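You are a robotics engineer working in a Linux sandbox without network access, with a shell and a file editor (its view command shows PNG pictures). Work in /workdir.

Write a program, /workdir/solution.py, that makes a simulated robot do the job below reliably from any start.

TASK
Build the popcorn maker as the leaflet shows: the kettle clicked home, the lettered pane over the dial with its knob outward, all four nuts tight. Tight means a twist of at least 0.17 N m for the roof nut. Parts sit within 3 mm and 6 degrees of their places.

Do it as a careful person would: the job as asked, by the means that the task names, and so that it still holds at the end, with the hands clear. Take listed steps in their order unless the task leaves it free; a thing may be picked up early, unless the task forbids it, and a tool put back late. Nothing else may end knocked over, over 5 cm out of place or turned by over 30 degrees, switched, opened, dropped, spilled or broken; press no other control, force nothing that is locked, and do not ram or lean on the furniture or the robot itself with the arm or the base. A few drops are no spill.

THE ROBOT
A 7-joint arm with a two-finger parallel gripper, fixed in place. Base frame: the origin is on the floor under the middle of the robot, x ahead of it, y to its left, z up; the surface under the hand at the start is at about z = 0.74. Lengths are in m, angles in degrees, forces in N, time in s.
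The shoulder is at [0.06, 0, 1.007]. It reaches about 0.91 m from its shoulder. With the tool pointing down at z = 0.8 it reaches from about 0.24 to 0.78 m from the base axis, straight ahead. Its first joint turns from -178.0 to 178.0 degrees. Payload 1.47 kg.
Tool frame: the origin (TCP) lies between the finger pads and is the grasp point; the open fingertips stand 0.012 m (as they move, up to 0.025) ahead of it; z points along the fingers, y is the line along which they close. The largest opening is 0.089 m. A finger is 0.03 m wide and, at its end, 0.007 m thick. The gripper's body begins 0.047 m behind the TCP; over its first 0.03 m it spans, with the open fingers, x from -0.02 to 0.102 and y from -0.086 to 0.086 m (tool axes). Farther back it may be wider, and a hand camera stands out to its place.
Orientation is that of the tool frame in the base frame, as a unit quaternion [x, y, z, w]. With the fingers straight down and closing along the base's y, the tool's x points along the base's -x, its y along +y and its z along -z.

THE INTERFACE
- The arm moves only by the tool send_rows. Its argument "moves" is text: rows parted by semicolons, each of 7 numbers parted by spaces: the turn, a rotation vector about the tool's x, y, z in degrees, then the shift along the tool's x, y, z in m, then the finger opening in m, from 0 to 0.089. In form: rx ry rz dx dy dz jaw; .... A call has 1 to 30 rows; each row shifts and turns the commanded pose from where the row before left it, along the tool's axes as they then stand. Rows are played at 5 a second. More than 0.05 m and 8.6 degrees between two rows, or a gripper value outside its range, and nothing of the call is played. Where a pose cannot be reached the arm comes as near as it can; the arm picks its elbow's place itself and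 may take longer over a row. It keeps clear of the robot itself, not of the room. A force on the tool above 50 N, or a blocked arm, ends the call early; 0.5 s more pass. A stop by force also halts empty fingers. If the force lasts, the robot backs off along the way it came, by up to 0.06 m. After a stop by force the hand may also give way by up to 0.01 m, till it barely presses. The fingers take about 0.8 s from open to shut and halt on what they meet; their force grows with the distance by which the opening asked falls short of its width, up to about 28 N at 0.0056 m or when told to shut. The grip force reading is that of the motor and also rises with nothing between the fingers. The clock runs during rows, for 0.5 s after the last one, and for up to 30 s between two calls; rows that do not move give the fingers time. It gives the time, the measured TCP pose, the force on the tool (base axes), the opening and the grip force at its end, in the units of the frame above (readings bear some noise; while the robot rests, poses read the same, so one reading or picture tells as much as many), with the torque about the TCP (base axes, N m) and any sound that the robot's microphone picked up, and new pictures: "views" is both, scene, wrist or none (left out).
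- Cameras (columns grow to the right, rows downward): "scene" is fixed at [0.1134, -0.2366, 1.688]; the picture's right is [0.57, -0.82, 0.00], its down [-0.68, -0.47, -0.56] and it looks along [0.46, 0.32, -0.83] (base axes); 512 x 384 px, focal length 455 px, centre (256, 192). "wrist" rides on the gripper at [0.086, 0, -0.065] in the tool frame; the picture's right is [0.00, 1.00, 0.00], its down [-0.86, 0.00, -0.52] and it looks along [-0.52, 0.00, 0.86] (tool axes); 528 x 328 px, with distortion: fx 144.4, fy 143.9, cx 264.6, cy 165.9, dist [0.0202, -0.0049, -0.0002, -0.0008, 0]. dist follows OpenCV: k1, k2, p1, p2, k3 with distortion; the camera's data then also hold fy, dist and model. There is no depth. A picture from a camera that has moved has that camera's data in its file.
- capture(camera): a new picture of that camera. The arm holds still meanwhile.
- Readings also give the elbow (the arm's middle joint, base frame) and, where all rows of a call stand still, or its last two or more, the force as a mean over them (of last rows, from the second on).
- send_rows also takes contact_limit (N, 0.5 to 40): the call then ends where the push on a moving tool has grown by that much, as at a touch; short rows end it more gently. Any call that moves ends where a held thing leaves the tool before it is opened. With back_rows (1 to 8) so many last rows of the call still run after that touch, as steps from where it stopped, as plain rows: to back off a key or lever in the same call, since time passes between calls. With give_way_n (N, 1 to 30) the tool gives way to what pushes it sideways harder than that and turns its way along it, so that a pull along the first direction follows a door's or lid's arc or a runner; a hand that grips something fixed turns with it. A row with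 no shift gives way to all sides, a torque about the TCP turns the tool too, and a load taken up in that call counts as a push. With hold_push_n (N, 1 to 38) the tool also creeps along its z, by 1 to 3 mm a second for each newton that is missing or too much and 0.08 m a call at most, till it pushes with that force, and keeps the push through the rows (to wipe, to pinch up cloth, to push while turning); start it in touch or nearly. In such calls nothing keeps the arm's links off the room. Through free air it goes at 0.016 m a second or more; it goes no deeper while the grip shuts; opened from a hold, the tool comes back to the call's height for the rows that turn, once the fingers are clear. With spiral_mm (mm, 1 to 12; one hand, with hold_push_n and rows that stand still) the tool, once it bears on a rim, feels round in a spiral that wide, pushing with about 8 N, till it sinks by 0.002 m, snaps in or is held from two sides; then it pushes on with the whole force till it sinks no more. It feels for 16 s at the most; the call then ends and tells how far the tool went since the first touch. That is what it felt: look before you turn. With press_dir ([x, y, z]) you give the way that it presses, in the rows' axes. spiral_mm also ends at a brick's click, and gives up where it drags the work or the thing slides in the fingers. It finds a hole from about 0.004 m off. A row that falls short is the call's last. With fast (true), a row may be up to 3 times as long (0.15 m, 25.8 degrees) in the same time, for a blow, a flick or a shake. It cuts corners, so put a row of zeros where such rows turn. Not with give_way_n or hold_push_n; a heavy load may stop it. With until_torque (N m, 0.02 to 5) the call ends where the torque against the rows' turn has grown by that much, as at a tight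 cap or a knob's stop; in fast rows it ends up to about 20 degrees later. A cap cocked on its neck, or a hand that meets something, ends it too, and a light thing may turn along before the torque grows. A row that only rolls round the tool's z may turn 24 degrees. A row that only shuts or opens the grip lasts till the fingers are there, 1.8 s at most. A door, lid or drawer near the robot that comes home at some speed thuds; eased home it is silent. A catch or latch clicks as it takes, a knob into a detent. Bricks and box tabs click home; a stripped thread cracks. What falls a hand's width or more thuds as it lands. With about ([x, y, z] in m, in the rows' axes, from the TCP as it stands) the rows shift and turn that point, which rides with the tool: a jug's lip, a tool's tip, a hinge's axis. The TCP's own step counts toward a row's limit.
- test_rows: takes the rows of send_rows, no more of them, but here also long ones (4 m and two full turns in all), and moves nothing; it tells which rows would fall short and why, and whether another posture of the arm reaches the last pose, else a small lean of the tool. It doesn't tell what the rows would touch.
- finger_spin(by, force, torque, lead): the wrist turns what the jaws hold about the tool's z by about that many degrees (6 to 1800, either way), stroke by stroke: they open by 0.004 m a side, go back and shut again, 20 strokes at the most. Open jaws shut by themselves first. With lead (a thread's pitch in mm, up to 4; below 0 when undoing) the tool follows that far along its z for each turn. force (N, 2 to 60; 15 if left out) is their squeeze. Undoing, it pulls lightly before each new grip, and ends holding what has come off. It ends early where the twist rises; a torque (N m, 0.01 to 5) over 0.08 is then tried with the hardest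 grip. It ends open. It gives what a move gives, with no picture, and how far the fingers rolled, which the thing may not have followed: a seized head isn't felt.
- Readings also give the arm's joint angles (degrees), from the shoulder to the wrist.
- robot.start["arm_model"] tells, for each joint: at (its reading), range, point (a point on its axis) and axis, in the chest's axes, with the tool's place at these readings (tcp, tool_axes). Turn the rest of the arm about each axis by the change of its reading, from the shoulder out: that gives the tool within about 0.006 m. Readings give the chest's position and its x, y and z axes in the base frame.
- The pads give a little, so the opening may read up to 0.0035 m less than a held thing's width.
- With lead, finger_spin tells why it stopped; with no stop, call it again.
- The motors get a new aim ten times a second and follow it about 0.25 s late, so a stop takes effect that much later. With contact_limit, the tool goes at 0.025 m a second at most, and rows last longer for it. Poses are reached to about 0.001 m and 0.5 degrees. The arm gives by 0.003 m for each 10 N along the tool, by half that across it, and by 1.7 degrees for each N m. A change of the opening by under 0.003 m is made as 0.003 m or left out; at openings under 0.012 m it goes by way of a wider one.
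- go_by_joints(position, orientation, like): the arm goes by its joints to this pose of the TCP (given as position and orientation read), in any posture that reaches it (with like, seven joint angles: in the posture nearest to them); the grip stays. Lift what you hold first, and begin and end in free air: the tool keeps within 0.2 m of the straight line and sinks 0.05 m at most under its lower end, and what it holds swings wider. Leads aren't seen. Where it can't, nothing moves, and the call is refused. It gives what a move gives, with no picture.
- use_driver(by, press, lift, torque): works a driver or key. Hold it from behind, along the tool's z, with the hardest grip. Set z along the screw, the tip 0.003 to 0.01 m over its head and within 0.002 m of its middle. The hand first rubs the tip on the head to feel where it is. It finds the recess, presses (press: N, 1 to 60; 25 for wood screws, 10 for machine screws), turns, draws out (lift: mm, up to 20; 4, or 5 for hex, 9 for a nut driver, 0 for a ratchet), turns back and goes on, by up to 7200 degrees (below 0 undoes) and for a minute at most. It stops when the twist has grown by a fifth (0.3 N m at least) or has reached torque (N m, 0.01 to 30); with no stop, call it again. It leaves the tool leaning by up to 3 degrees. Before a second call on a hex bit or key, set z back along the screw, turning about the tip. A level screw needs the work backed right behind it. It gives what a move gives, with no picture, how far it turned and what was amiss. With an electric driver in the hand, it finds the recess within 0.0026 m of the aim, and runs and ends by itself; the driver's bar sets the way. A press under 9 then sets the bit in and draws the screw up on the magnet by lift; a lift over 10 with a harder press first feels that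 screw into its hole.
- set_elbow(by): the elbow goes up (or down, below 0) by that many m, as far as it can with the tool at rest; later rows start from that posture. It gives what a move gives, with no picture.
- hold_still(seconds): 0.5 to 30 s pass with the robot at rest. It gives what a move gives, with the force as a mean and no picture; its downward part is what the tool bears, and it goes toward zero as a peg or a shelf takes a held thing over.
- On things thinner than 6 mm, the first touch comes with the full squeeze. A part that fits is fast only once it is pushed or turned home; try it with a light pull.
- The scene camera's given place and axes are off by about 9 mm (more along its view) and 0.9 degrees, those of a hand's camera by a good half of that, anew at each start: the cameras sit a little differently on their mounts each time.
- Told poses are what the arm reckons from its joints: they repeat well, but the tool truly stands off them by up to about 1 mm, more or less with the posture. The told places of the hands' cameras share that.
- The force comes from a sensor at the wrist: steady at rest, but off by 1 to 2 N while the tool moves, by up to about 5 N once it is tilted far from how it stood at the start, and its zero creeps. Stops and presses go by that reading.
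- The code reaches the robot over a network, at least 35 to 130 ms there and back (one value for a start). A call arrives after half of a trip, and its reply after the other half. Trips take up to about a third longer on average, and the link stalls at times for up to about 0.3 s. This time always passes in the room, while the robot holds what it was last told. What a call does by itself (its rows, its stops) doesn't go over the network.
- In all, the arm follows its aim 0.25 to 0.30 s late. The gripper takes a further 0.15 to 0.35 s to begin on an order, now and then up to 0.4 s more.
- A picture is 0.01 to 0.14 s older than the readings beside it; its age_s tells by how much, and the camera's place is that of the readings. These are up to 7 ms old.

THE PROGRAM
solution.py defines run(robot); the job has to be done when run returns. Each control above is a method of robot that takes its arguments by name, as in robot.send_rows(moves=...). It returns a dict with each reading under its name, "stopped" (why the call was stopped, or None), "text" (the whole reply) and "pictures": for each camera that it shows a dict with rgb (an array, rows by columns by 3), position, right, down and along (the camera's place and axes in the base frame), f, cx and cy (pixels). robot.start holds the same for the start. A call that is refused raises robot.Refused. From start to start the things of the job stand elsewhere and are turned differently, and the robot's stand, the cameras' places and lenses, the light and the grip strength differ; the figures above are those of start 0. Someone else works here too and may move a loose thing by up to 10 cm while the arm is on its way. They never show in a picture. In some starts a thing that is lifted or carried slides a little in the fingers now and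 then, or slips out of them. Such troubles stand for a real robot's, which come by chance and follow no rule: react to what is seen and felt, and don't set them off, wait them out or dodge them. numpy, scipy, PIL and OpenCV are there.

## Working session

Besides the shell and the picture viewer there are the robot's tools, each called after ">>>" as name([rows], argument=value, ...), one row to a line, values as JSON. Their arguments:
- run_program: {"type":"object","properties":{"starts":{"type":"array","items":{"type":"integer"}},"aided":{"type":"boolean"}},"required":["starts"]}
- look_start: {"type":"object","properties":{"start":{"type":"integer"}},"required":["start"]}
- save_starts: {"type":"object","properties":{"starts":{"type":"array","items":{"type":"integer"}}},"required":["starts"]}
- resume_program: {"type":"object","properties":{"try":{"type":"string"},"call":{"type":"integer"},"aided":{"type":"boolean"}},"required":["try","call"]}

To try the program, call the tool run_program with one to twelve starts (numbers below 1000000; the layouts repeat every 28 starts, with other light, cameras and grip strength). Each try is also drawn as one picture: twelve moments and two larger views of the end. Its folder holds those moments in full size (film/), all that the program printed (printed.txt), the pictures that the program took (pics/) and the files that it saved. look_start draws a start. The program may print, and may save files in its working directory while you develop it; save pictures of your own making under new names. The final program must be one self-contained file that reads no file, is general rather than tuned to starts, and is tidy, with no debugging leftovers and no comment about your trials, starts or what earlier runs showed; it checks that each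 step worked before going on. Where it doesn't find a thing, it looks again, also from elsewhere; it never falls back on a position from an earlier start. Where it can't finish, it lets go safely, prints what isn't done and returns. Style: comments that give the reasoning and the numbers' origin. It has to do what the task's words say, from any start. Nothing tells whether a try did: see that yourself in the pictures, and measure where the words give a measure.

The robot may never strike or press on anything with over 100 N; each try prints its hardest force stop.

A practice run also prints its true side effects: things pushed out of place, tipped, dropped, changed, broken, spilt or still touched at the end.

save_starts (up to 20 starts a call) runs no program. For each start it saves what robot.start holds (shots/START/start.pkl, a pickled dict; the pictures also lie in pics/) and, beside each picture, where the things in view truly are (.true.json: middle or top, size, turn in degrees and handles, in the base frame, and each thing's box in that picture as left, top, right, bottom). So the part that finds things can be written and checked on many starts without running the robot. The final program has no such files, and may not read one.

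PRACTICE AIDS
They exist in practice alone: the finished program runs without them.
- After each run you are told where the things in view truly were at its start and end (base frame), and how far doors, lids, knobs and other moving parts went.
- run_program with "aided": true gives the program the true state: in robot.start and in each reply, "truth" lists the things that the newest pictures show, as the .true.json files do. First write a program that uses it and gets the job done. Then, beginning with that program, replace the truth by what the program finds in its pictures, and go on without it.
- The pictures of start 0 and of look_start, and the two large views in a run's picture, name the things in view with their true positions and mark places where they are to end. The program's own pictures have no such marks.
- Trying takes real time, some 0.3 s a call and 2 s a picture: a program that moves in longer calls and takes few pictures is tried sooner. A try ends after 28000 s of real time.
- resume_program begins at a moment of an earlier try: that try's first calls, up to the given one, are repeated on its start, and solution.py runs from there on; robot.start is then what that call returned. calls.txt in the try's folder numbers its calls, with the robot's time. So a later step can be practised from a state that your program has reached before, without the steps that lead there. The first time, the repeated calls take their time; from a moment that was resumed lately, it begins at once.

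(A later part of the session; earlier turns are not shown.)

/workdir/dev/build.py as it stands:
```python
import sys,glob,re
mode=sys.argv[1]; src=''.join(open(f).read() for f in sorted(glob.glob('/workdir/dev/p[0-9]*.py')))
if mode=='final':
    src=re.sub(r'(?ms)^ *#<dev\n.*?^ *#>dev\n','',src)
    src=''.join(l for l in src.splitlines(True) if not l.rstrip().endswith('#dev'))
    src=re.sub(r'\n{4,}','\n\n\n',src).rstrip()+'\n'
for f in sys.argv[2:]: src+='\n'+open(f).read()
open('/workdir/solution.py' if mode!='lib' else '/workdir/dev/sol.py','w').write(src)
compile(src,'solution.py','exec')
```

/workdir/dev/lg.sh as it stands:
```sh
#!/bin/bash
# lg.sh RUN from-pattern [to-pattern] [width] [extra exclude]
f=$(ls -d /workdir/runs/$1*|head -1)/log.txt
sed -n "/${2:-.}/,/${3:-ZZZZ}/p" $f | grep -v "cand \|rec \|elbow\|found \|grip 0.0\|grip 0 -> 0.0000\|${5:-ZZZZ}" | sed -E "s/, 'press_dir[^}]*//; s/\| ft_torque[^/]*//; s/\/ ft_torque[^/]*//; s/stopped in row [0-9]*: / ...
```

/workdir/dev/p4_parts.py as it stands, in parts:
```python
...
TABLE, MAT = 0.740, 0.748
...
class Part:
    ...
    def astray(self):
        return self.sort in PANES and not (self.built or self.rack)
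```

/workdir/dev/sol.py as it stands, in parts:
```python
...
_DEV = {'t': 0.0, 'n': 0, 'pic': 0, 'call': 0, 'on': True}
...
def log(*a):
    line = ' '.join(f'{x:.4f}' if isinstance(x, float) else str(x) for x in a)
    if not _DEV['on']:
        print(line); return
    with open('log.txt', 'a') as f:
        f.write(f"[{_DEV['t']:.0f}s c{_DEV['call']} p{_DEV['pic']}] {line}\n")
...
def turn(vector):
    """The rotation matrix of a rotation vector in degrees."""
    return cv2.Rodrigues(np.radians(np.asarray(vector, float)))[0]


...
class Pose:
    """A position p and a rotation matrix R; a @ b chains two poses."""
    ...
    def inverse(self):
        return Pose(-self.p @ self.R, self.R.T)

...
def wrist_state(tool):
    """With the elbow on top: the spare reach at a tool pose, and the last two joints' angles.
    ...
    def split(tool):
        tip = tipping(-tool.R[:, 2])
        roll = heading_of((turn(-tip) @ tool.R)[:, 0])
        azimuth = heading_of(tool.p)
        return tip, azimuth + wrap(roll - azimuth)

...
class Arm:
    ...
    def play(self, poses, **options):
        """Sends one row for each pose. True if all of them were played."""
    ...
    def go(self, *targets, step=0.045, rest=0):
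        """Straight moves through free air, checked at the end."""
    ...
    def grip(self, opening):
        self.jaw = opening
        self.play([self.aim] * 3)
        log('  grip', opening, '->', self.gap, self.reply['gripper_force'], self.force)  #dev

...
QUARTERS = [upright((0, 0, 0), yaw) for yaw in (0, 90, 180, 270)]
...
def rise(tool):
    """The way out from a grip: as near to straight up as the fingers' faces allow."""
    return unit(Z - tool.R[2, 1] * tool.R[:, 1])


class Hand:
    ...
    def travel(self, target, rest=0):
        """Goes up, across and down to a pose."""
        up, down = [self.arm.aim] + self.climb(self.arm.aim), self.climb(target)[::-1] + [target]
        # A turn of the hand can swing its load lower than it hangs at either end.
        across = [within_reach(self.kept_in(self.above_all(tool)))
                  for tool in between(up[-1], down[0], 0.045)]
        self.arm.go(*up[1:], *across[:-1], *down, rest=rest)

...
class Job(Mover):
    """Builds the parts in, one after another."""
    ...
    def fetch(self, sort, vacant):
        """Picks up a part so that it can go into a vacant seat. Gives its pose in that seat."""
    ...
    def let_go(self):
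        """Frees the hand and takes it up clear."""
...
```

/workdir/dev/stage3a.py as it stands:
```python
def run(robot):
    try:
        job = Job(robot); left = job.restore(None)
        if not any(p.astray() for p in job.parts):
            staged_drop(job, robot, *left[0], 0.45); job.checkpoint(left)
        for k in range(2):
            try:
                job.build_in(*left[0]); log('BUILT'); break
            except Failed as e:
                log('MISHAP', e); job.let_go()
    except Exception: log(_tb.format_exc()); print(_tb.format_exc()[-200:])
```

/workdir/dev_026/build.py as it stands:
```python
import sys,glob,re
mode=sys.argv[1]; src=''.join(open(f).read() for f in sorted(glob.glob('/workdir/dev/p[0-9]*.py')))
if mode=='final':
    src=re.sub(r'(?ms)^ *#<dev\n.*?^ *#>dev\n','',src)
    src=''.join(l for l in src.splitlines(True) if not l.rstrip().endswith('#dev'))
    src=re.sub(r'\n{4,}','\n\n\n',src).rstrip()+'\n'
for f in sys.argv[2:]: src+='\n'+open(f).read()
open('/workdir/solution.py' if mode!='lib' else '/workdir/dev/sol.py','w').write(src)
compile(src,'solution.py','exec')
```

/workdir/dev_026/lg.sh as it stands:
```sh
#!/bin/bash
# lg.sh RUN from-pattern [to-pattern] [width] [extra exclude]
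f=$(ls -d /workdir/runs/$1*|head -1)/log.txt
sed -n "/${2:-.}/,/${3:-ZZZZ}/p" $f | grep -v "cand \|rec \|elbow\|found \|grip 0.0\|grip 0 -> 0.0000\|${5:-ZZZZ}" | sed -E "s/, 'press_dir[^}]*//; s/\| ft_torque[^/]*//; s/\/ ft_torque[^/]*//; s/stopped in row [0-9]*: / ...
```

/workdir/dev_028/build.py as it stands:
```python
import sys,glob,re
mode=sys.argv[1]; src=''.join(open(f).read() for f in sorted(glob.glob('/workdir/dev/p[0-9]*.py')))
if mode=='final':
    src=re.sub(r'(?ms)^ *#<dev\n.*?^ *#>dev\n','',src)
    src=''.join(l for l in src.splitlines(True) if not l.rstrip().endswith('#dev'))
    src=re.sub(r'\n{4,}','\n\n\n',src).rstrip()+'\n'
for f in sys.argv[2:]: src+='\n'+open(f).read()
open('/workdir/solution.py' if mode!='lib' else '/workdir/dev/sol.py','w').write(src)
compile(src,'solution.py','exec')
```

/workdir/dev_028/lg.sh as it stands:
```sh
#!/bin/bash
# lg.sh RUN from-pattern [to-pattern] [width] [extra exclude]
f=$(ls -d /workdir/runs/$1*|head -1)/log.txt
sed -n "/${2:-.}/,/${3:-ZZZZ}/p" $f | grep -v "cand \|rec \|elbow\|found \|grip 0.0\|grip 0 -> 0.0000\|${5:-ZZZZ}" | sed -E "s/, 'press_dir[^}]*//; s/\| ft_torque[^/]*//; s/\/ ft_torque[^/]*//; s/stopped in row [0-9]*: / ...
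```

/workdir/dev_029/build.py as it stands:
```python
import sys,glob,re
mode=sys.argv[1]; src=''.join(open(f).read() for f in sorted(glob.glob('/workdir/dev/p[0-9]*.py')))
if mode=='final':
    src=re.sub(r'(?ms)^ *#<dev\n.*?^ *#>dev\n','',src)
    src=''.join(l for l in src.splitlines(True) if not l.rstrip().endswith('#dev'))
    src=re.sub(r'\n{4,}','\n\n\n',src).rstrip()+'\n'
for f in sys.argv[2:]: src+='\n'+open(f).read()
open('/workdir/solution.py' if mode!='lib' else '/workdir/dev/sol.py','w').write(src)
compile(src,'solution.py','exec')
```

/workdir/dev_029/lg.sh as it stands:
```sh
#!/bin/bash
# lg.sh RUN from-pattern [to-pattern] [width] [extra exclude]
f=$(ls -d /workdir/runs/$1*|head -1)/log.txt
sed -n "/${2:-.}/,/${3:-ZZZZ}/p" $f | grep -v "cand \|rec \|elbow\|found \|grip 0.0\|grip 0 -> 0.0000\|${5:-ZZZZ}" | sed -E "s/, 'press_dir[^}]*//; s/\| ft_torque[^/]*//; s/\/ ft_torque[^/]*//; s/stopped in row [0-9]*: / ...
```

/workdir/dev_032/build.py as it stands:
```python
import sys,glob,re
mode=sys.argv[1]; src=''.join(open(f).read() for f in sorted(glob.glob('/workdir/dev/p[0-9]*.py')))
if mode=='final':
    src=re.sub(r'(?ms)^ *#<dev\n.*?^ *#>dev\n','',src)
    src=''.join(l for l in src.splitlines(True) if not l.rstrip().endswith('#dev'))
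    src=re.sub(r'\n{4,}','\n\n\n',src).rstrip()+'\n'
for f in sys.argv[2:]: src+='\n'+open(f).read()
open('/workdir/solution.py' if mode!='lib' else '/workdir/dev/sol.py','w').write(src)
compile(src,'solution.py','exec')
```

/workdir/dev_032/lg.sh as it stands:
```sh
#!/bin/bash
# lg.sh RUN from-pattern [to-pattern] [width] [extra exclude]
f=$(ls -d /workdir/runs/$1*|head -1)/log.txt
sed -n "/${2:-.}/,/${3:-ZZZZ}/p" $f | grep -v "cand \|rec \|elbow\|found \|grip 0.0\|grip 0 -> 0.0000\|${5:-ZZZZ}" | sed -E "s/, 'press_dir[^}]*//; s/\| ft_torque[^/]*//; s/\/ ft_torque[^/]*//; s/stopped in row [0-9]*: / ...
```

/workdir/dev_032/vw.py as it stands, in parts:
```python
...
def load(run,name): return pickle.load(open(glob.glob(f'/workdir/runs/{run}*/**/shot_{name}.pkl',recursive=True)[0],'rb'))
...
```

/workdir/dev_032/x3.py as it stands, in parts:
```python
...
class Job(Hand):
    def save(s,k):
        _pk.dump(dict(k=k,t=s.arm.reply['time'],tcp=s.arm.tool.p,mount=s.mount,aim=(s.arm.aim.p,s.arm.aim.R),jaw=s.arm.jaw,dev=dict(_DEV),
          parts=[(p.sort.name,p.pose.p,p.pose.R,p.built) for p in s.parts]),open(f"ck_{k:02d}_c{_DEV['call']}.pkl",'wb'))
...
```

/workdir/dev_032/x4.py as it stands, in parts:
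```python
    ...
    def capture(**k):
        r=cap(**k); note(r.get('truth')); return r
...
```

```bash
cd /workdir; bash dev/lg.sh 033 DROP ZZZ 200 "settle" | head -90; ls runs/033_start225/ | head -50
```

```text
[662s c389] DROP side pane 6 19 <.628 -.3241 1.0828 yaw -76.3 tilt 168.6> None thud
[666s c393] TRUTH [('side pane', [0.61, .017, .857], 0), ('side pane', [.608, -.318, .805], 17), ('side pane', [.593, -0.38, .807], 5), ('hatch pane', [.522, -0.38, .807], 5)]
[667s c394] === done 9 side pane
[677s c401] pane <.5975 -0.38 .748 yaw 89.6 tilt 4.7> [0.74, 0.24] [0. 1.]
[690s c408] pane <.5335 -.3799 .7481 yaw 89.8 tilt 5.4> [0.0, 0.69] [0.67 0. ]
[711s c419] stray side pane [0.61, 0.57, 0.53, 0.34, 0.31, 0.3, 0.29, 0.28, 0.21, 0.19]
[711s c419] spot side pane (array([ .6074, -.3174, .8054]), <.6227 -.3109 .7483 yaw -68.1 tilt 16.3>) .6100
[742s c431] stray side pane [0.6, 0.6, 0.44, 0.39, 0.33, 0.31, 0.3, 0.27, 0.25, 0.2]
[742s c431] spot side pane (array([ .6074, -.3174, .8054]), <.6229 -.3111 .7483 yaw 111.9 tilt 16.4>) .6000
[742s c431] plan side pane <.6229 -.3111 .7483 yaw 111.9 tilt 16.4> inf None
[742s c431] retrieve 1.48 ('pick', <.5795 -.2964 .8669 yaw -68.1 tilt 163.6>, array([0.03 , 0. , .119]))
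[764s c436] grip 0 -> .0028 25.2 [-0.3 -2.2 -0.7]
[766s c437] park <.6625 -.3906 .7567 yaw 89.7 tilt 8.6> <.6627 -.3425 .8741 yaw -90.3 tilt 171.4>
[774s c439] rows 28 cl2 off [ 0.8 0.4 20.3] <.6587 -.3421 .8904 yaw -90.2 tilt 171.4> F [-0.1 -1.5 -0.1] | CONTACT
[780s c445] rows 12 cl2 off [0.7 0.9 8.1] <.6638 -.3408 .8904 yaw -90.4 tilt 171.6> F [ 0.1 -1.3 -0.2] | CONTACT
[787s c451] entered .0012 .0000
[789s c452] rows 9 cl2 off [-0. 0.2 8.3] <.663 -0.34 .8744 yaw -90.3 tilt 171.4> F [-0.6 -1.4 -0.4] | CONTACT
[812s c465] stray side pane [0.54, 0.52, 0.35, 0.3, 0.29, 0.24, 0.23, 0.21, 0.2, 0.18]
[812s c465] spot side pane (array([ .6625, -.3799, .8142]), <.6617 -.3891 .7554 yaw 89.9 tilt 8.9>) .5400
[812s c465] plan side pane <.6617 -.3891 .7554 yaw 89.9 tilt 8.9> 1.57 (<.6632 -.3699 .864 yaw -89.9 tilt 159.1>, <.6198 -.1128 .9083 yaw 5.5 tilt 168.0>)
[829s c470] grip 0 -> .0028 24.7 [ 1. -1.5 -0.7]
[835s c473] held side pane TRUE [-0.9 -0.4 0.9] tilt 1 vs 0
[835s c473] base <.6167 -.0476 .798 yaw 5.3 tilt 0.0> q 0.68 [0.9 0.2 0. ] -.1300
[843s c477] rows 17 cl2 off [ 0.3 -0.5 9.2] <.6384 -.1114 1.0402 yaw 5.4 tilt 168.2> F [ 0. -1.5 -0.2] | CONTACT
[852s c481] rows 17 cl2 off [-0.4 0.4 8.6] <.6019 -.1139 1.0396 yaw 5.4 tilt 167.9> F [-0.4 -1.9 0.2] | CONTACT
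[853s c482] gauge 1.2 -.3700
[864s c490] entered .0000 .0000
[864s c490] above 112.1 side [ 1. -0.5]
[870s c491] rows 29 cl5 off [0.8 0.2 9.8] <.6213 -.1127 .9135 yaw 5.3 tilt 167.7> F [-3. -1.8 -0.7] | CONTACT
[870s c491] above 6.7 side [ 1.2 -0.5]
[872s c492] rows 5 cl5 off [-0.2 -0.2 3.2] <.6211 -.1129 .907 yaw 5.2 tilt 167.6> F [-3.9 -1.9 0.4] | CONTACT
[872s c492] home 0.2 side [ 1.2 -0.7]
[881s c498] rows 9 cl2 off [ 0.2 -0.3 4.9] <.6242 -.1165 .9412 yaw 5.3 tilt 179.7> F [-0.2 -1.2 0.9] | CONTACT
[881s c498] touch -.1000
[882s c499] sag .1100
[882s c499] BUILT
calls.txt
ck_09_c394.pkl
dbg_001.jpg
dbg_002.jpg
dbg_003.jpg
dbg_004.jpg
dbg_005.jpg
dbg_006.jpg
dbg_007.jpg
dbg_008.jpg
dbg_009.jpg
dbg_010.jpg
dbg_011.jpg
dbg_012.jpg
dbg_013.jpg
dbg_014.jpg
dbg_015.jpg
dbg_016.jpg
dbg_017.jpg
dbg_018.jpg
dbg_019.jpg
dbg_020.jpg
dbg_021.jpg
dbg_022.jpg
dbg_023.jpg
dbg_024.jpg
film
film.png
log.txt
pics
pics.txt
printed.txt
solution.py
```

```bash
cd /workdir && sed -i 's/0\.45); job/0.7); job/' dev/stage3a.py && cat dev/stage3.py dev/stage3a.py > tmp/st.py; python3 dev/build.py dev tmp/st.py
```

```text
(no output)
```

>>> resume_program(try="032_start225", call=373, aided=true)

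```text
start 225: the program ran to its end; ended at 909 s after 134 calls; force stops 0; side effects: none; picture: runs/034_start225/film.png
truly, at the start (base frame, m): popcorn maker base middle [0.66, -0.052, 0.839], turned 95.0 degrees; popcorn catcher middle [0.678, 0.11, 0.76], turned -90.0 degrees; kernel stirrer middle [0.487, -0.239, 0.764], turned 149.0 degrees; kettle lid middle [0.607, -0.269, 0.759], turned -61.0 degrees; corner post middle [0.523, 0.325, 0.81], turned -90.0 degrees; corner post middle [0.523, 0.255, 0.81], turned -90.0 degrees; corner post middle [0.523, 0.185, 0.81], turned -90.0 degrees; corner post middle [0.523, 0.115, 0.81], turned -90.0 degrees; side pane middle [0.726, -0.38, 0.807], turned -90.0 degrees; side pane middle [0.661, -0.38, 0.807], turned -90.0 degrees; side pane middle [0.596, -0.38, 0.807], turned -90.0 degrees; hatch pane middle [0.525, -0.38, 0.807], turned -90.0 degrees; popcorn maker roof middle [0.649, 0.344, 0.767], turned 97.0 degrees; popping kettle middle [0.73, -0.269, 0.772], turned 31.0 degrees; roof nut middle [0.477, 0.385, 0.749], turned -71.0 degrees; roof nut middle [0.414, 0.032, 0.749], turned -113.0 degrees
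truly, at the end (base frame, m): popcorn maker base middle [0.62, -0.047, 0.839], turned 96.0 degrees; popcorn catcher middle [0.616, -0.048, 0.81], turned -85.0 degrees; kettle lid middle [0.616, -0.048, 0.88], turned -11.0 degrees; corner post middle [0.545, 0.01, 0.856], turned -83.0 degrees; corner post middle [0.557, -0.119, 0.856], turned -86.0 degrees; corner post middle [0.675, 0.023, 0.856], turned -85.0 degrees; corner post middle [0.687, -0.106, 0.856], turned -84.0 degrees; side pane middle [0.61, 0.017, 0.857], turned 6.0 degrees; side pane middle [0.551, -0.054, 0.857], turned 95.0 degrees; hatch pane middle [0.522, -0.38, 0.807], turned -90.0 degrees; popcorn maker roof middle [0.649, 0.344, 0.767], turned 97.0 degrees; popping kettle middle [0.616, -0.048, 0.85], turned 81.0 degrees; roof nut middle [0.477, 0.385, 0.749], turned -71.0 degrees; roof nut middle [0.414, 0.032, 0.749], turned -113.0 degrees; roof nut middle [0.376, 0.087, 0.749], turned 174.0 degrees; roof nut middle [0.469, -0.141, 0.749], turned 57.0 degrees
```

```bash
cd /workdir; bash dev/lg.sh 034 DROP ZZZ 200 "settle\|stray side" | head -70
```

```text
[661s c387] DROP side pane 10 19 <.6252 -.2474 1.0829 yaw -46.4 tilt 170.2> None thud
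[666s c391] TRUTH [('side pane', [0.61, .017, .857], 0), ('side pane', [.535, -.175, .784], 90), ('side pane', [.593, -0.38, .807], 5), ('hatch pane', [.522, -0.38, .807], 5)]
[667s c392] === done 9 side pane
[678s c399] pane <.5972 -.3797 .748 yaw 89.5 tilt 4.6> [0.76, 0.0] [0. 0.]
[684s c403] go_by_joints {'position': [0.46, 0.2, 1.04], 'orientation': [.9961946980917454, 0.0, .08715574274765815, 0.0], 'like': [26.56505117707799, -10.0, 0.0, 120.0, 0.0, 63.22466038200762, 3.6109
[695s c409] pane <.5334 -.3801 .7481 yaw 89.8 tilt 5.3> [0.0, 0.69] [0.67 0. ]
[701s c413] go_by_joints {'position': [0.46, 0.2, 1.04], 'orientation': [.9961946980917454, 0.0, .08715574274765815, 0.0], 'like': [26.56505117707799, -10.0, 0.0, 120.0, 0.0, 63.22466038200762, 3.6109
[719s c423] spot side pane (array([ .5352, -.174 , .7833]), <.5937 -.1849 .7832 yaw -100.6 tilt 89.9>) .6900
[747s c434] spot side pane (array([ .5351, -.1743, .7834]), <.5936 -.1851 .7834 yaw -100.5 tilt 90.0>) .7100
[747s c434] plan side pane <.5936 -.1851 .7834 yaw -100.5 tilt 90.0> inf None
[747s c434] retrieve 12.28 ('scoop', <.5132 -.1176 .8203 yaw -169.7 tilt 121.7>, array([0.03 , 0. , .119]))
[783s c447] grip 0 -> .0037 25.1 [ 0.5 1. -1.8]
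[786s c448] park <.6625 -.369 .7567 yaw 89.8 tilt 8.6> <.6626 -.3558 .8832 yaw 89.8 tilt 163.6>
[802s c451] rows 28 cl2 off [-0.6 1.2 15.7] <.6572 -.3546 .8949 yaw 89.4 tilt 163.2> F [ 0.1 -1.4 -0.3] | CONTACT
[809s c457] entered .0000 .0000
[810s c458] rows 9 cl2 off [ 0.1 -0.4 11.1] <.6629 -.3568 .8821 yaw 90.0 tilt 163.7> F [ 0.4 -1.4 -0.3] | CONTACT
[820s c464] go_by_joints {'position': [0.46, 0.2, 1.04], 'orientation': [.9961946980917454, 0.0, .08715574274765815, 0.0], 'like': [26.56505117707799, -10.0, 0.0, 120.0, 0.0, 63.22466038200762, 3.6109
[839s c474] spot side pane (array([ .6629, -.3778, .8146]), <.6625 -.4366 .8058 yaw -90.6 tilt 81.5>) .6000
[839s c474] plan side pane <.6625 -.4366 .8058 yaw -90.6 tilt 81.5> 4.36 (<.6634 -.3185 .8321 yaw 89.5 tilt 134.5>, <.5503 -.0456 .9187 yaw -84.5 tilt 144.0>)
[857s c479] grip 0 -> .0028 25.3 [ 0.5 -1.8 -0.7]
[865s c482] held side pane TRUE [ 0.1 -0.7 -0.5] tilt 0 vs 0
[865s c482] base <.6161 -.0481 .798 yaw 5.4 tilt 0.0> q 0.72 [ 0.3 -0.2 0. ] -.0800
[873s c486] rows 17 cl2 off [ 0.4 0.2 10.4] <.5527 -.0634 1.0524 yaw -84.9 tilt 143.9> F [ 0.9 -1.6 0. ] | CONTACT
[881s c490] rows 17 cl2 off [ 0.2 0.2 10.8] <.5491 -.0275 1.0528 yaw -84.3 tilt 144.2> F [ 0.8 -1.1 -0.7] | CONTACT
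[882s c491] gauge -0.7 .1400
[892s c499] entered .0000 .0000
[892s c499] above 111.7 side [-0.2 0.9]
[898s c500] rows 29 cl5 off [0. 0.2 2.8] <.5502 -.0452 .9198 yaw -84.8 tilt 144.2> F [ 1.1 -1. -0.6] | CONTACT
[898s c500] home .0000 side [-0.2 0.3]
[908s c506] rows 9 cl2 off [ 0.3 -0.1 5.2] <.5478 -.0541 .9415 yaw -84.5 tilt 179.9> F [ 0.3 -1.5 0.6] | CONTACT
[908s c506] touch .2000
[909s c507] sag -.0400
[909s c507] BUILT
```

```bash
cd /workdir && ls runs/034_start225/pics | tail -30 | tr '\n' ' '; grep -n scooped runs/034_start225/pics.txt | cut -c1-20; ls runs/034_start225/dbg*| wc -l
```

```text
464_wrist.json 464_wrist.png 466_wrist.json 466_wrist.png 468_wrist.json 468_wrist.png 471_wrist.json 471_wrist.png 473_wrist.json 473_wrist.png 475_wrist.json 475_wrist.png 478_wrist.json 478_wrist.png 480_wrist.json 480_wrist.png 492_wrist.json 492_wrist.png 513_wrist.json 513_wrist.png 516_wrist.json 516_wrist.png 518_wrist.json 518_wrist.png 520_wrist.json 520_wrist.png 522_wrist.json 522_wrist.png 530_wrist.json 530_wrist.png 20:{"n": 21, "tcp": 
24
```

```bash
cd /workdir && ls runs/034_start225/pics/*.png | head -24 | tr '\n' ' ' | sed 's/runs.034_start225.pics.//g'; python3 - <<'E'
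import glob
from PIL import Image
f=sorted(glob.glob('/workdir/runs/034_start225/pics/*.png'))
print(len(f))
ims=[Image.open(f[i]).convert('RGB').resize((528,328)) for i in (15,17,20,21)]
m=Image.new('RGB',(1056,656))
for i,im in enumerate(ims): m.paste(im,(528*(i%2),328*(i//2)))
m.save('/workdir/tmp/m.png')
E
```

```text
420_wrist.png 422_wrist.png 424_wrist.png 435_scene.png 439_wrist.png 441_wrist.png 443_wrist.png 449_wrist.png 451_wrist.png 453_wrist.png 460_wrist.png 462_wrist.png 464_wrist.png 466_wrist.png 468_wrist.png 471_wrist.png 473_wrist.png 475_wrist.png 478_wrist.png 480_wrist.png 492_wrist.png 513_wrist.png 516_wrist.png 518_wrist.png 27
```

View /workdir/tmp/m.png

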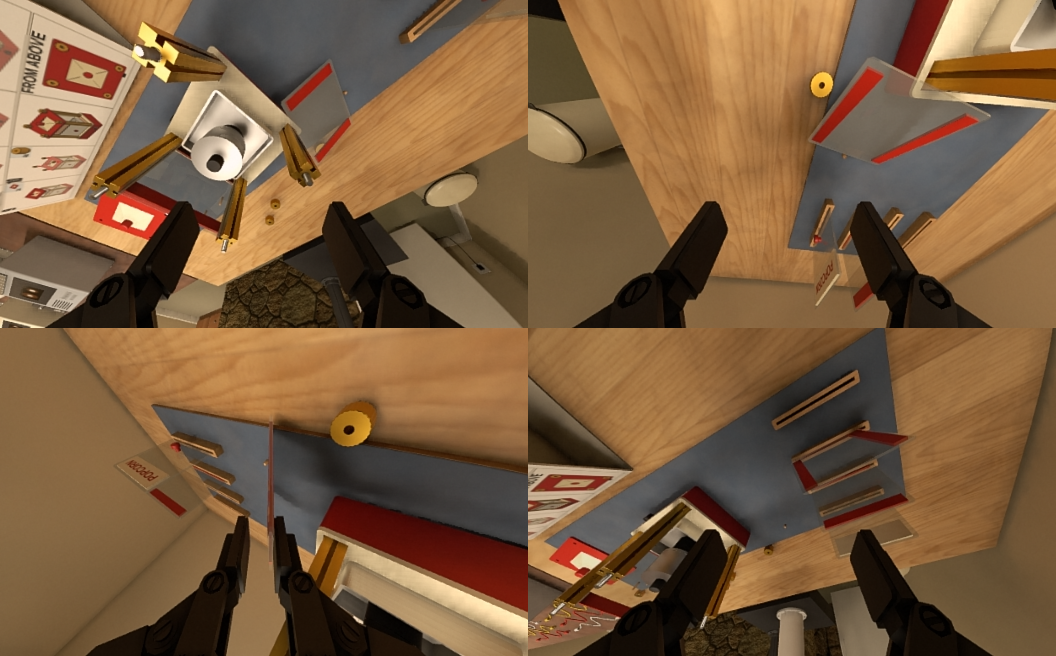

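```bash
cd /workdir && cat > dev/stage3b.py <<'E'
def run(robot):
    try:
        job = Job(robot); left = job.restore(None); arm = job.arm
        if not any(p.astray() for p in job.parts):
            job.fetch(*left[0])
            goal = Pose((0.66, -0.18, MAT + 0.012), turn(-20 * Z) @ turn(30 * X))
            goal = min((goal, goal @ QUARTERS[2]), key=lambda g: abs(wrist_state(g @ job.hold.inverse())[2]))
            job.travel(goal @ job.hold.inverse()); arm.loaded = False; arm.grip(0.03); arm.go(arm.aim + 0.04 * rise(arm.aim) + 0.04 * Y); job.let_go()
            r = robot.capture(camera="scene"); _DEV['pic'] += 1; _DEV['call'] += 1
            log('DROP TRUTH', [(t['name'], t['centre'], t.get('tilt')) for t in r.get('truth', []) if 'pane' in t['name']])
            job.arm.play([arm.aim]); job.checkpoint(left)
        for k in range(1):
            try:
                job.fetch(*left[0]); log('BUILT'); break
            except Failed as e:
                log('MISHAP', e); job.let_go()
    except Exception: log(_tb.format_exc()); print(_tb.format_exc()[-200:])
E
python3 dev/build.py dev dev/stage3b.py
```

```text
(no output)
```

>>> resume_program(try="032_start225", call=373, aided=true)

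```text
start 225: the program ran to its end; ended at 1272 s after 236 calls; force stops 0; side effects: none; picture: runs/035_start225/film.png
truly, at the start (base frame, m): popcorn maker base middle [0.66, -0.052, 0.839], turned 95.0 degrees; popcorn catcher middle [0.678, 0.11, 0.76], turned -90.0 degrees; kernel stirrer middle [0.487, -0.239, 0.764], turned 149.0 degrees; kettle lid middle [0.607, -0.269, 0.759], turned -61.0 degrees; corner post middle [0.523, 0.325, 0.81], turned -90.0 degrees; corner post middle [0.523, 0.255, 0.81], turned -90.0 degrees; corner post middle [0.523, 0.185, 0.81], turned -90.0 degrees; corner post middle [0.523, 0.115, 0.81], turned -90.0 degrees; side pane middle [0.726, -0.38, 0.807], turned -90.0 degrees; side pane middle [0.661, -0.38, 0.807], turned -90.0 degrees; side pane middle [0.596, -0.38, 0.807], turned -90.0 degrees; hatch pane middle [0.525, -0.38, 0.807], turned -90.0 degrees; popcorn maker roof middle [0.649, 0.344, 0.767], turned 97.0 degrees; popping kettle middle [0.73, -0.269, 0.772], turned 31.0 degrees; roof nut middle [0.477, 0.385, 0.749], turned -71.0 degrees; roof nut middle [0.414, 0.032, 0.749], turned -113.0 degrees
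truly, at the end (base frame, m): popcorn maker base middle [0.62, -0.047, 0.839], turned 96.0 degrees; popcorn catcher middle [0.616, -0.047, 0.81], turned -85.0 degrees; kettle lid middle [0.616, -0.048, 0.88], turned -11.0 degrees; corner post middle [0.545, 0.01, 0.856], turned -84.0 degrees; corner post middle [0.557, -0.119, 0.856], turned -84.0 degrees; corner post middle [0.675, 0.023, 0.856], turned -85.0 degrees; corner post middle [0.687, -0.106, 0.856], turned -84.0 degrees; side pane middle [0.61, 0.017, 0.857], turned 6.0 degrees; side pane middle [0.633, -0.231, 0.749], turned -20.0 degrees; side pane middle [0.593, -0.38, 0.807], turned -90.0 degrees; hatch pane middle [0.522, -0.38, 0.807], turned -90.0 degrees; popcorn maker roof middle [0.649, 0.344, 0.767], turned 97.0 degrees; popping kettle middle [0.616, -0.048, 0.85], turned 81.0 degrees; roof nut middle [0.477, 0.385, 0.749], turned -71.0 degrees; roof nut middle [0.414, 0.032, 0.749], turned -113.0 degrees; roof nut middle [0.376, 0.087, 0.749], turned 174.0 degrees
```

```bash
cd /workdir; bash dev/lg.sh 035 DROP ZZZ 200 "settle\|stray side\|go_by" | head -70
```

```text
[670s c393] DROP TRUTH [('side pane', [0.61, .017, .857], 0), ('side pane', [.629, -.243, .758], 84), ('side pane', [.593, -0.38, .807], 5), ('hatch pane', [.522, -0.38, .807], 5)]
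[671s c394] === done 9 side pane
[681s c401] pane <.5973 -0.38 .748 yaw 89.7 tilt 4.6> [0.77, 0.0] [0. 0.]
[693s c408] pane <.5338 -.3799 .7481 yaw 89.6 tilt 5.5> [0.0, 0.66] [0.67 0. ]
[715s c419] spot side pane (array([ .6282, -.2428, .7565]), <.6516 -.1885 .7501 yaw 156.9 tilt 83.9>) .7100
[741s c431] spot side pane (array([ .6283, -.2429, .7565]), <.6518 -.1886 .7506 yaw -23.2 tilt 84.3>) .7200
[741s c431] plan side pane <.6518 -.1886 .7506 yaw -23.2 tilt 84.3> inf None
[741s c431] retrieve inf None
[741s c431] draw_out side pane 4.2100
[741s c431] drag side pane <.6281 -.2129 .7756 yaw -89.7 tilt 180.0> <.6293 -.1692 .7756 yaw -60.9 tilt 180.0>
[760s c433] rows 17 cl2 off [ 1. 1.1 10.6] <.6291 -.2118 .7782 yaw -89.4 tilt 179.9> F [-0.4 -1.5 0.1] | CONTACT
[761s c434] rows 3 push4 off [ 0.3 -0.1 -0.3] <.6294 -.2119 .7779 yaw -89.4 tilt 179.8> F [-1.2 0. 5.2] | 
[765s c435] rows 15 push4 off [ 0.1 -1.5 -3.5] <.6294 -.1707 .7717 yaw -61.3 tilt 179.7> F [-0.4 -3.6 3.2] 
[766s c436] rows 1 push4 off [ 0. -1. 0.1] <.6293 -.1702 .7718 yaw -60.8 tilt 179.8> F [-0.2 -3.1 4.2] 
[767s c437] missed <.6293 -.1702 .7918 yaw -60.8 tilt 179.8> [-.0005 .0019 -.0036] [ .5525 -.1913 -.0568] [0.3, 37.8, -20.1, 97.1, 17.2, 47.9, 33.3]
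[791s c449] spot side pane (array([ .6314, -.2375, .7487]), <.6528 -.182 .7482 yaw -21.1 tilt 89.6>) .7600
[817s c460] spot side pane (array([ .6317, -.2377, .7486]), <.6531 -.1822 .7482 yaw -21.1 tilt 89.6>) .7600
[817s c460] plan side pane <.6531 -.1822 .7482 yaw -21.1 tilt 89.6> inf None
[817s c460] retrieve inf None
[817s c460] draw_out side pane 1.2800
[817s c460] drag side pane <.6317 -.2377 .7709 yaw -75.0 tilt 180.0> <.6278 -.1969 .7709 yaw -48.4 tilt 180.0>
[834s c462] rows 17 cl2 off [1. 0. 9.2] <.6327 -.2377 .7721 yaw -75.0 tilt 179.9> F [-0.3 -1. 0.2] | CONTACT
[836s c463] rows 3 push4 off [ 0.4 0. -0.3] <.6331 -.2377 .7718 yaw -75.0 tilt 179.9> F [-1.3 -0.9 5.4] | 
[839s c464] rows 14 push4 off [-0.1 -2.1 2.9] <.6277 -.199 .772 yaw -48.7 tilt 179.9> F [ 0.2 -3.8 3.4] 
[840s c465] rows 1 push4 off [-0.4 0. 0. ] <.6274 -.1969 .772 yaw -48.2 tilt 180.0> F [ 0.4 -4.5 3.8] 
[842s c466] missed <.6274 -.1969 .792 yaw -48.2 tilt 180.0> [-.0006 .0029 -.0033] [-.1046 .0468 -0. ] [-0.6, 39.3, -22.1, 94.9, 18.3, 49.4, 18.1]
[866s c479] spot side pane (array([ .6314, -.2373, .7487]), <0.61 -.2928 .7481 yaw 158.9 tilt 89.3>) .7400
[894s c490] spot side pane (array([ .6316, -.2368, .7483]), <.653 -.1813 .748 yaw -21.1 tilt 89.7>) .7400
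[894s c490] plan side pane <.653 -.1813 .748 yaw -21.1 tilt 89.7> inf None
[894s c490] retrieve inf None
[894s c490] draw_out side pane 1.6100
[894s c490] drag side pane <.6316 -.2368 .7706 yaw 15.0 tilt 180.0> <.6477 -.195 .7706 yaw 41.6 tilt 180.0>
[916s c492] rows 17 cl2 off [0.5 0.8 9.4] <.6321 -.236 .7721 yaw 14.9 tilt 179.9> F [ 0.4 -1.1 0.1] | CONTACT
[918s c493] rows 3 push4 off [ 0.3 -0.5 -0.4] <.6324 -.2365 .7717 yaw 14.9 tilt 179.9> F [-2.4 0.1 6.1] | 
[921s c494] rows 15 push4 off [-0. -0.6 3.1] <.6477 -.1956 .7721 yaw 41.6 tilt 179.8> F [-2.3 -2.3 5.1] 
[922s c495] rows 1 push4 off [ 0.2 -0.1 0.1] <.6479 -.1951 .7722 yaw 41.6 tilt 179.9> F [-1.1 -2.5 3.3] 
[949s c507] spot side pane (array([ .6323, -.2356, .7486]), <.6537 -.1801 .748 yaw -21.1 tilt 89.4>) .7600
[979s c518] spot side pane (array([ .6323, -.2357, .7486]), <.6536 -.1802 .748 yaw 159.0 tilt 89.4>) .7600
[979s c518] plan side pane <.6536 -.1802 .748 yaw 159.0 tilt 89.4> inf None
[979s c518] retrieve inf None
[979s c518] draw_out side pane 2.2700
[979s c518] drag side pane <.6323 -.2357 .7709 yaw -135.0 tilt 180.0> <.6286 -.1968 .7709 yaw -108.5 tilt 180.0>
[1007s c520] rows 17 cl2 off [0.1 0.6 9.1] <.6324 -.2351 .772 yaw -135.0 tilt 179.9> F [ 0.4 -0.9 1. ] | CONTACT
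[1008s c521] rows 3 push4 off [ 0.1 -0.1 -0.1] <.6325 -.2352 .7719 yaw -135.0 tilt 179.8> F [-0.3 -0.5 3.9] | 
[1012s c522] rows 14 push4 off [ 0.7 -2.3 2.8] <.6293 -.1991 .772 yaw -109.0 tilt 179.9> F [ 0.6 -3.2 4.2] 
[1012s c523] rows 1 push4 off [0.1 0.1 0. ] <.6287 -.1967 .772 yaw -108.6 tilt 179.7> F [ 0.8 -3.6 4.2] 
[1040s c536] spot side pane (array([ .6318, -.2359, .7488]), <.6104 -.2915 .7479 yaw -21.1 tilt 89.1>) .7300
[1040s c536] plan side pane <.6104 -.2915 .7479 yaw -21.1 tilt 89.1> inf None
[1040s c536] retrieve inf None
[1040s c536] draw_out side pane 3.1400
[1040s c536] drag side pane <.6318 -.236 .7711 yaw -30.0 tilt 180.0> <.6281 -.1969 .7711 yaw -3.5 tilt 180.0>
[1061s c538] rows 17 cl2 off [0.5 0.3 8.9] <.6323 -.2357 .7721 yaw -29.9 tilt 179.8> F [ 0.1 -0.9 0.7] | CONTACT
[1062s c539] rows 3 push4 off [ 0.3 -0.1 -0.3] <.6326 -.2358 .7718 yaw -29.9 tilt 179.9> F [-2. -0.1 4.5] | 
[1066s c540] rows 14 push4 off [-0.3 -2.1 2.6] <.6278 -.199 .7717 yaw -3.7 tilt 179.7> F [ 0.5 -2.9 3.2] 
[1066s c541] rows 1 push4 off [-0.3 -0.5 -0.2] <.6278 -.1974 .7715 yaw -3.3 tilt 179.7> F [-0.6 -3.9 4.4] 
[1093s c554] spot side pane (array([ .632 , -.2348, .7488]), <.6108 -.2904 .748 yaw -20.8 tilt 89.3>) .7400
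[1093s c554] plan side pane <.6108 -.2904 .748 yaw -20.8 tilt 89.3> inf None
[1093s c554] retrieve inf None
[1093s c554] draw_out side pane 5.0100
[1093s c554] drag side pane <.632 -.2279 .775 yaw 90.0 tilt 160.0> <.6452 -.1887 .775 yaw 116.3 tilt 160.0>
[1117s c556] rows 17 cl2 off [1. 0.1 8.9] <.633 -.2278 .7759 yaw 90.1 tilt 160.0> F [ 0.2 -1.5 1.1] | CONTACT
[1118s c557] rows 3 push4 off [ 0.2 0. -0.1] <.6332 -.2278 .7758 yaw 90.1 tilt 160.0> F [-1.4 -0.9 3.9] | 
[1121s c558] rows 15 push4 off [-0.5 -1.4 2.4] <.6447 -.1901 .7755 yaw 116.4 tilt 160.3> F [-0.7 -2.8 3.9] 
[1122s c559] rows 1 push4 off [0. 0.2 0.4] <.6452 -.1885 .7759 yaw 116.6 tilt 159.9> F [-0.1 -2.9 3.9] 
[1149s c571] spot side pane (array([ .633 , -.2327, .7485]), <.6537 -.1769 .7483 yaw -20.4 tilt 89.8>) .7800
[1180s c582] spot side pane (array([ .6329, -.233 , .7484]), <.6537 -.1773 .7482 yaw 159.6 tilt 89.9>) .7700
[1180s c582] plan side pane <.6537 -.1773 .7482 yaw 159.6 tilt 89.9> inf None
[1180s c582] retrieve inf None
[1180s c582] draw_out side pane 5.1500
[1180s c582] drag side pane <.6329 -.233 .7707 yaw -75.0 tilt 180.0> <.6295 -.1968 .7707 yaw -49.2 tilt 180.0>
```

```bash
cd /workdir && ls runs/032_start224/ck_* | tail -3; grep -n "inspect nut\|MISHAP\|plan nut" runs/032_start224/log.txt | tail -12 | cut -c1-200; grep "base <" runs/032_start224/log.txt | tail -1; tail -1 runs/032_start224/pics.txt | cut -c1-100; ls runs/032_start224/pics/*.png | tail -3; sed -n '/^class Floor/,/^def /p' dev/p5_find.py
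```

```text
runs/032_start224/ck_14_c679.pkl
runs/032_start224/ck_15_c755.pkl
runs/032_start224/ck_16_c796.pkl
632:[2009s c842 p184] plan nut <0.5184 0.0897 0.7480 yaw 0.0 tilt 0.0> inf None
633:[2009s c842 p184] MISHAP the nut cannot be taken so that it fits
665:[2063s c871 p195] inspect nut <0.5186 0.0895 0.7480 yaw 0.0 tilt 0.0> 0.5300 [-1.   0.4  0. ]
666:[2063s c871 p195] plan nut <0.5186 0.0895 0.7480 yaw 0.0 tilt 0.0> inf None
667:[2063s c871 p195] plan nut <0.5186 0.0895 0.7480 yaw 0.0 tilt 0.0> inf None
668:[2063s c871 p195] plan nut <0.5186 0.0895 0.7480 yaw 0.0 tilt 0.0> inf None
669:[2063s c871 p195] MISHAP the nut cannot be taken so that it fits
701:[2115s c900 p206] inspect nut <0.5186 0.0894 0.7480 yaw 0.0 tilt 0.0> 0.5300 [-1.1  0.7  0. ]
702:[2115s c900 p206] plan nut <0.5186 0.0894 0.7480 yaw 0.0 tilt 0.0> inf None
703:[2115s c900 p206] plan nut <0.5186 0.0894 0.7480 yaw 0.0 tilt 0.0> inf None
704:[2115s c900 p206] plan nut <0.5186 0.0894 0.7480 yaw 0.0 tilt 0.0> inf None
705:[2115s c900 p206] MISHAP the nut cannot be taken so that it fits
[1743s c781 p167]   base <0.6270 0.0827 0.7980 yaw -179.9 tilt 0.0> q 0.4900 [-0.7  0.4  0. ] -0.0700
{"n": 206, "tcp": [0.4488, 0.162, 0.8993543014750869], "gap": 0.0888, "mount": [-0.00152636486037127
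runs/032_start224/pics/957_wrist.png
runs/032_start224/pics/959_wrist.png
runs/032_start224/pics/961_wrist.png
class Floor:
    """What things rest on: the table, the mat on it, and in the end the maker's roof."""

    HALF = np.array([0.140, 0.430])  # half the mat's size
    roof = None                      # the pose of the roof's upper face, once it is on

    def __init__(self, survey):
        mat = cv2.morphologyEx((survey.layer("mat", MAT) > 0.6).astype(np.uint8), cv2.MORPH_OPEN,
                               np.ones((7, 7)))
        _, labels, stats, _ = cv2.connectedComponentsWithStats(cv2.dilate(mat, np.ones((15, 15))))
        cells = survey.field[(labels == 1 + np.argmax(stats[1:, cv2.CC_STAT_AREA])) & (mat > 0)]
        # The mat lies square to the table, and the table about square to the robot.
        middle = np.percentile(cells, (0.3, 99.7), axis=0).mean(0) + MAT * Z
        edges = rectangle(*self.HALF, 0, 30, 30)
        self.pose, _ = fit_pose(survey.views, lambda eye: edges, Pose(middle),
                                (0.01, 0.02, 0, 0, 0, 1), reaches=(8, 6, 4, 3, 2))

    def beyond(self, points):
        """How far points lie outside the mat; below 0 on it."""
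        return (np.abs(self.pose.inverse()(points)[..., :2]) - self.HALF).max(-1)

    def leeway(self, points):
        """The shift that keeps points in from the table's ends, where a wall may stand."""
        ys = self.pose.inverse()(points)[:, 1]
        limit = self.HALF[1] + 0.18  # the table is 0.2 m longer than the mat at each end
        return (min(0, limit - ys.max()) + max(0, -limit - ys.min())) * Y

    def outward(self, point):
        """The heading in which the mat's nearest edge faces."""
        local = self.pose.inverse()(point)[:2]
        axis = np.argmax(np.abs(local) - self.HALF)
        return heading_of(self.pose.R[:, axis] * local[axis])

    def height(self, points, margin=0.0):
        return np.where(self.beyond(points) < margin, MAT, TABLE)

    def rest(self, sort, place, axes):
        """A part turned to these axes, its middle over `place`, lowered until it touches."""
        pose = Pose(place - axes @ sort.middle, axes)
        points = pose(sort.body)
        under = self.roof.p[2] if self.roof and beside(self.roof, place) < 0 else self.height(points)
        return pose + (under - points[:, 2]).max() * Z

    def astride(self, sort, place):
        """Whether a part there may tip: its middle is not well over the mat, yet its foot is."""
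        return -0.004 < self.beyond(place) < sort.radius + 0.004


def stances(sort, place, floor):
```

```bash
cd /workdir && python3 - <<'E'
import glob
from PIL import Image
f=sorted(glob.glob('/workdir/runs/032_start224/pics/*.png'),key=lambda s:int(s.split('/')[-1].split('_')[0]))
ims=[Image.open(f[i]).convert('RGB') for i in (-3,-2,-1)]
m=Image.new('RGB',(1056,656))
for i,im in enumerate(ims): m.paste(im,(528*(i%2),328*(i//2)))
m.save('/workdir/tmp/m.png')
E
sed -n '/^def beside/,/^def /p;/^def hand_axes/,/^def /p' dev/p*.py; python3 -c "
import json;print([t for t in json.load(open('shots/0/pics/000_scene.true.json')) if 'base' in t['name']])" 2>&1 | cut -c1-600
```

```text
def hand_axes(heading, lean=0.0):
    """Tool axes with the camera toward `heading`; a lean above 0 swings the fingers that way."""
    return turn(heading * Z) @ turn(-lean * Y) @ DOWN


# ---------------------------------------------------------------------------- the arm

SHOULDER = np.array([0.06, 0.0, 1.007])
CAMERA = Pose((0.086, 0.0, -0.065), turn(-31.15 * Y) @ turn(90 * Z))  # in the tool frame
OPEN = 0.089


def tip_length(gap):
def beside(site, points):
    """How far points lie from the maker when it stands at `site`."""
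    return np.abs(site.inverse()(points)[..., :2]).max(-1) - BASE.radius


class Survey:
    """Maps of the table from above. Pictures laid on a level agree only on what is at it."""

    def __init__(self, views, low=(0.24, -0.60), high=(0.92, 0.70)):
        self.views, self.field, self.layers = views, flat_grid(low, high, CELL), {}

    def layer(self, name, z):
        z = round(z / 0.004) * 0.004 if name == "edges" else z
        if (name, z) not in self.layers:
            total, count, points = 0, 0.05, self.field + z * Z
            for view in self.views:
                # Projecting every fourth cell is exact enough, and quicker.
                coarse = view.project(cv2.resize(points, None, fx=0.25, fy=0.25))
                pixels = cv2.resize(coarse, points.shape[1::-1])
                rgb = view.sample(pixels, how=cv2.INTER_LINEAR)
                # A steep look is sharper, and less is hidden from it.
                slant = flat_distance(points, view.camera.p) / (view.camera.p[2] - z)
                weight = (view.shows(pixels) / (1 + slant ** 2)).astype(np.float32)
                total += weight * (grain(rgb) if name == "edges" else colour(rgb, name))
                count += weight
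            self.layers[name, z] = total / count
        return self.layers[name, z]

    def share(self, name, z, inner, outer):
        """The share of a colour in a ring round each place."""
        radius = flat_distance(flat_grid((-outer, -outer), (outer, outer), CELL), np.zeros(3))
        kernel = (radius >= inner) & (radius <= outer)
        return smear(self.layer(name, z), kernel / kernel.sum())

    def bar(self, name, z, half):
        """The share of a colour in a rectangle round each place, turned as fits best."""
        grid = flat_grid((-half[0],) * 2, (half[0],) * 2, CELL)
        kernels = [(np.abs(grid @ turn(yaw * Z))[..., :2] <= half).all(-1)
                   for yaw in range(0, 180, 6)]
        return np.max([smear(self.layer(name, z), each / each.sum()) for each in kernels], 0)

    def match(self, edges):
        """How well edges that run about level match when shifted to each place."""
        score, levels = 0, np.round(edges[:, 2] / 0.004)
        for step in np.unique(levels):
            x, y, _, dx, dy, _, _ = edges[levels == step].T
            cells = np.round(np.array([x, y]) / CELL).astype(int)
            size = np.abs(cells).max()
            kernel = np.zeros((2 * size + 1,) * 2, complex)
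            np.add.at(kernel, tuple(cells + size), -(dx + 1j * dy) ** 2 / len(edges))
            seen = self.layer("edges", step * 0.004)
            score += smear(seen.real, kernel.real) + smear(seen.imag, kernel.imag)
        return score

    def best(self, edges, poses):
        return np.max([self.match(placed(edges, pose)) for pose in poses], 0)

    def brass_spots(self, z):
        """For each place, how much a small brass thing stands out there on a level."""
        return (self.share("brass", z + 0.014, 0, 0.008)
                - self.share("brass", z + 0.014, 0.026, 0.032))

    def score(self, sort):
        """For each place, a score up to 1 that a part of this sort is there."""
        def yaws(z, end, step):
            return [upright(z * Z, yaw) for yaw in range(0, end, step)]

        def round_rim(radius, height, tilt):
            # On the mat, on the table, or tipped over one of the mat's edges.
            poses = [Pose(MAT * Z), Pose(TABLE * Z)]
            poses += [Pose((TABLE + 0.006) * Z, turn(tilt * level(way))) for way in SQUARE]
            rim = ring(radius, height, 64)
            rims = [placed(rim, pose + -(pose.R @ Z * height / 2) * (1, 1, 0)) for pose in poses]
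            return (np.max([self.match(edges) for edges in rims], 0)
                    * (1 - self.share("red", MAT + height, 0, 0.03)))

        if sort is BASE:
            return (self.best(base_outline(Z), yaws(MAT + DECK, 90, 5))
                    * self.share("pale", MAT + DECK, 0.03, 0.07))
        if sort is ROOF:
            return (self.best(roof_outline(Z), yaws(MAT - 0.002, 90, 5))
                    * self.share("red", MAT + 0.004, 0.058, 0.078))
        if sort is CATCHER:
            return self.best(catcher_outline(Z), yaws(MAT, 90, 9) + yaws(TABLE, 90, 9))
        if sort is KETTLE:
            return round_rim(0.0265, 0.048, 16)
        if sort is LID:
            return round_rim(0.029, 0.010, 11)
        if sort is POST:  # brass at the top and below it, but not above
            top, below, above = (self.share("brass", MAT + z, 0, 0.008) for z in (0.12, 0.09, 0.17))
            lying = self.bar("brass", MAT + 0.008, (0.064, 0.011))
            lying *= lying == ndimage.maximum_filter(lying, 25)  # only its middle
            return np.maximum(np.minimum(top, 1.3 * below) - 0.3 * above, lying)
        if sort in SMALL:
            return self.brass_spots(TABLE)
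        return self.best(rack_outline(Z), yaws(MAT, 180, 6))

    def candidates(self, sort, count, taken=(), roof=None):
        """The likeliest places for a part, away from one another and from parts `taken`."""
        score, places = self.score(sort), []
        if roof:  # a nut may have fallen onto its flat brim, which is 0.04 m wide
            inward = -beside(roof, self.field)
            score = np.where(inward > 0, self.brass_spots(roof.p[2]) * (inward < 0.04), score)
        for part in taken:
            low, high = part.sort.body.min(0)[:2], part.sort.body.max(0)[:2]
            local = part.pose.inverse()(self.field + part.middle()[2] * Z)[..., :2]
            score[((local > low) & (local < high)).all(-1)
                  & (flat_distance(self.field, part.middle()) < 1.5 * part.sort.radius)] = -1
        for _ in range(count):
            cell = np.unravel_index(np.argmax(score), score.shape)
            places.append(self.field[cell])
            log('   cand', sort.name, self.field[cell][:2], round(float(score[cell]), 2))  #dev
            score[flat_distance(self.field, self.field[cell]) < np.clip(sort.radius, 0.022, 0.04)] = -1
        return places


class Floor:
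    """What things rest on: the table, the mat on it, and in the end the maker's roof."""

    HALF = np.array([0.140, 0.430])  # half the mat's size
    roof = None                      # the pose of the roof's upper face, once it is on

    def __init__(self, survey):
        mat = cv2.morphologyEx((survey.layer("mat", MAT) > 0.6).astype(np.uint8), cv2.MORPH_OPEN,
                               np.ones((7, 7)))
        _, labels, stats, _ = cv2.connectedComponentsWithStats(cv2.dilate(mat, np.ones((15, 15))))
        cells = survey.field[(labels == 1 + np.argmax(stats[1:, cv2.CC_STAT_AREA])) & (mat > 0)]
        # The mat lies square to the table, and the table about square to the robot.
        middle = np.percentile(cells, (0.3, 99.7), axis=0).mean(0) + MAT * Z
        edges = rectangle(*self.HALF, 0, 30, 30)
        self.pose, _ = fit_pose(survey.views, lambda eye: edges, Pose(middle),
                                (0.01, 0.02, 0, 0, 0, 1), reaches=(8, 6, 4, 3, 2))

    def beyond(self, points):
        """How far points lie outside the mat; below 0 on it."""
        return (np.abs(self.pose.inverse()(points)[..., :2]) - self.HALF).max(-1)

    def leeway(self, points):
        """The shift that keeps points in from the table's ends, where a wall may stand."""
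        ys = self.pose.inverse()(points)[:, 1]
        limit = self.HALF[1] + 0.18  # the table is 0.2 m longer than the mat at each end
        return (min(0, limit - ys.max()) + max(0, -limit - ys.min())) * Y

    def outward(self, point):
        """The heading in which the mat's nearest edge faces."""
        local = self.pose.inverse()(point)[:2]
        axis = np.argmax(np.abs(local) - self.HALF)
        return heading_of(self.pose.R[:, axis] * local[axis])

    def height(self, points, margin=0.0):
        return np.where(self.beyond(points) < margin, MAT, TABLE)

    def rest(self, sort, place, axes):
        """A part turned to these axes, its middle over `place`, lowered until it touches."""
        pose = Pose(place - axes @ sort.middle, axes)
        points = pose(sort.body)
        under = self.roof.p[2] if self.roof and beside(self.roof, place) < 0 else self.height(points)
        return pose + (under - points[:, 2]).max() * Z

    def astride(self, sort, place):
        """Whether a part there may tip: its middle is not well over the mat, yet its foot is."""
        return -0.004 < self.beyond(place) < sort.radius + 0.004


def stances(sort, place, floor):
Traceback (most recent call last):
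  File "<string>", line 2, in <module>
    import json;print([t for t in json.load(open('shots/0/pics/000_scene.true.json')) if 'base' in t['name']])
                                                                                                   ~^^^^^^^^
TypeError: string indices must be integers, not 'str'
```

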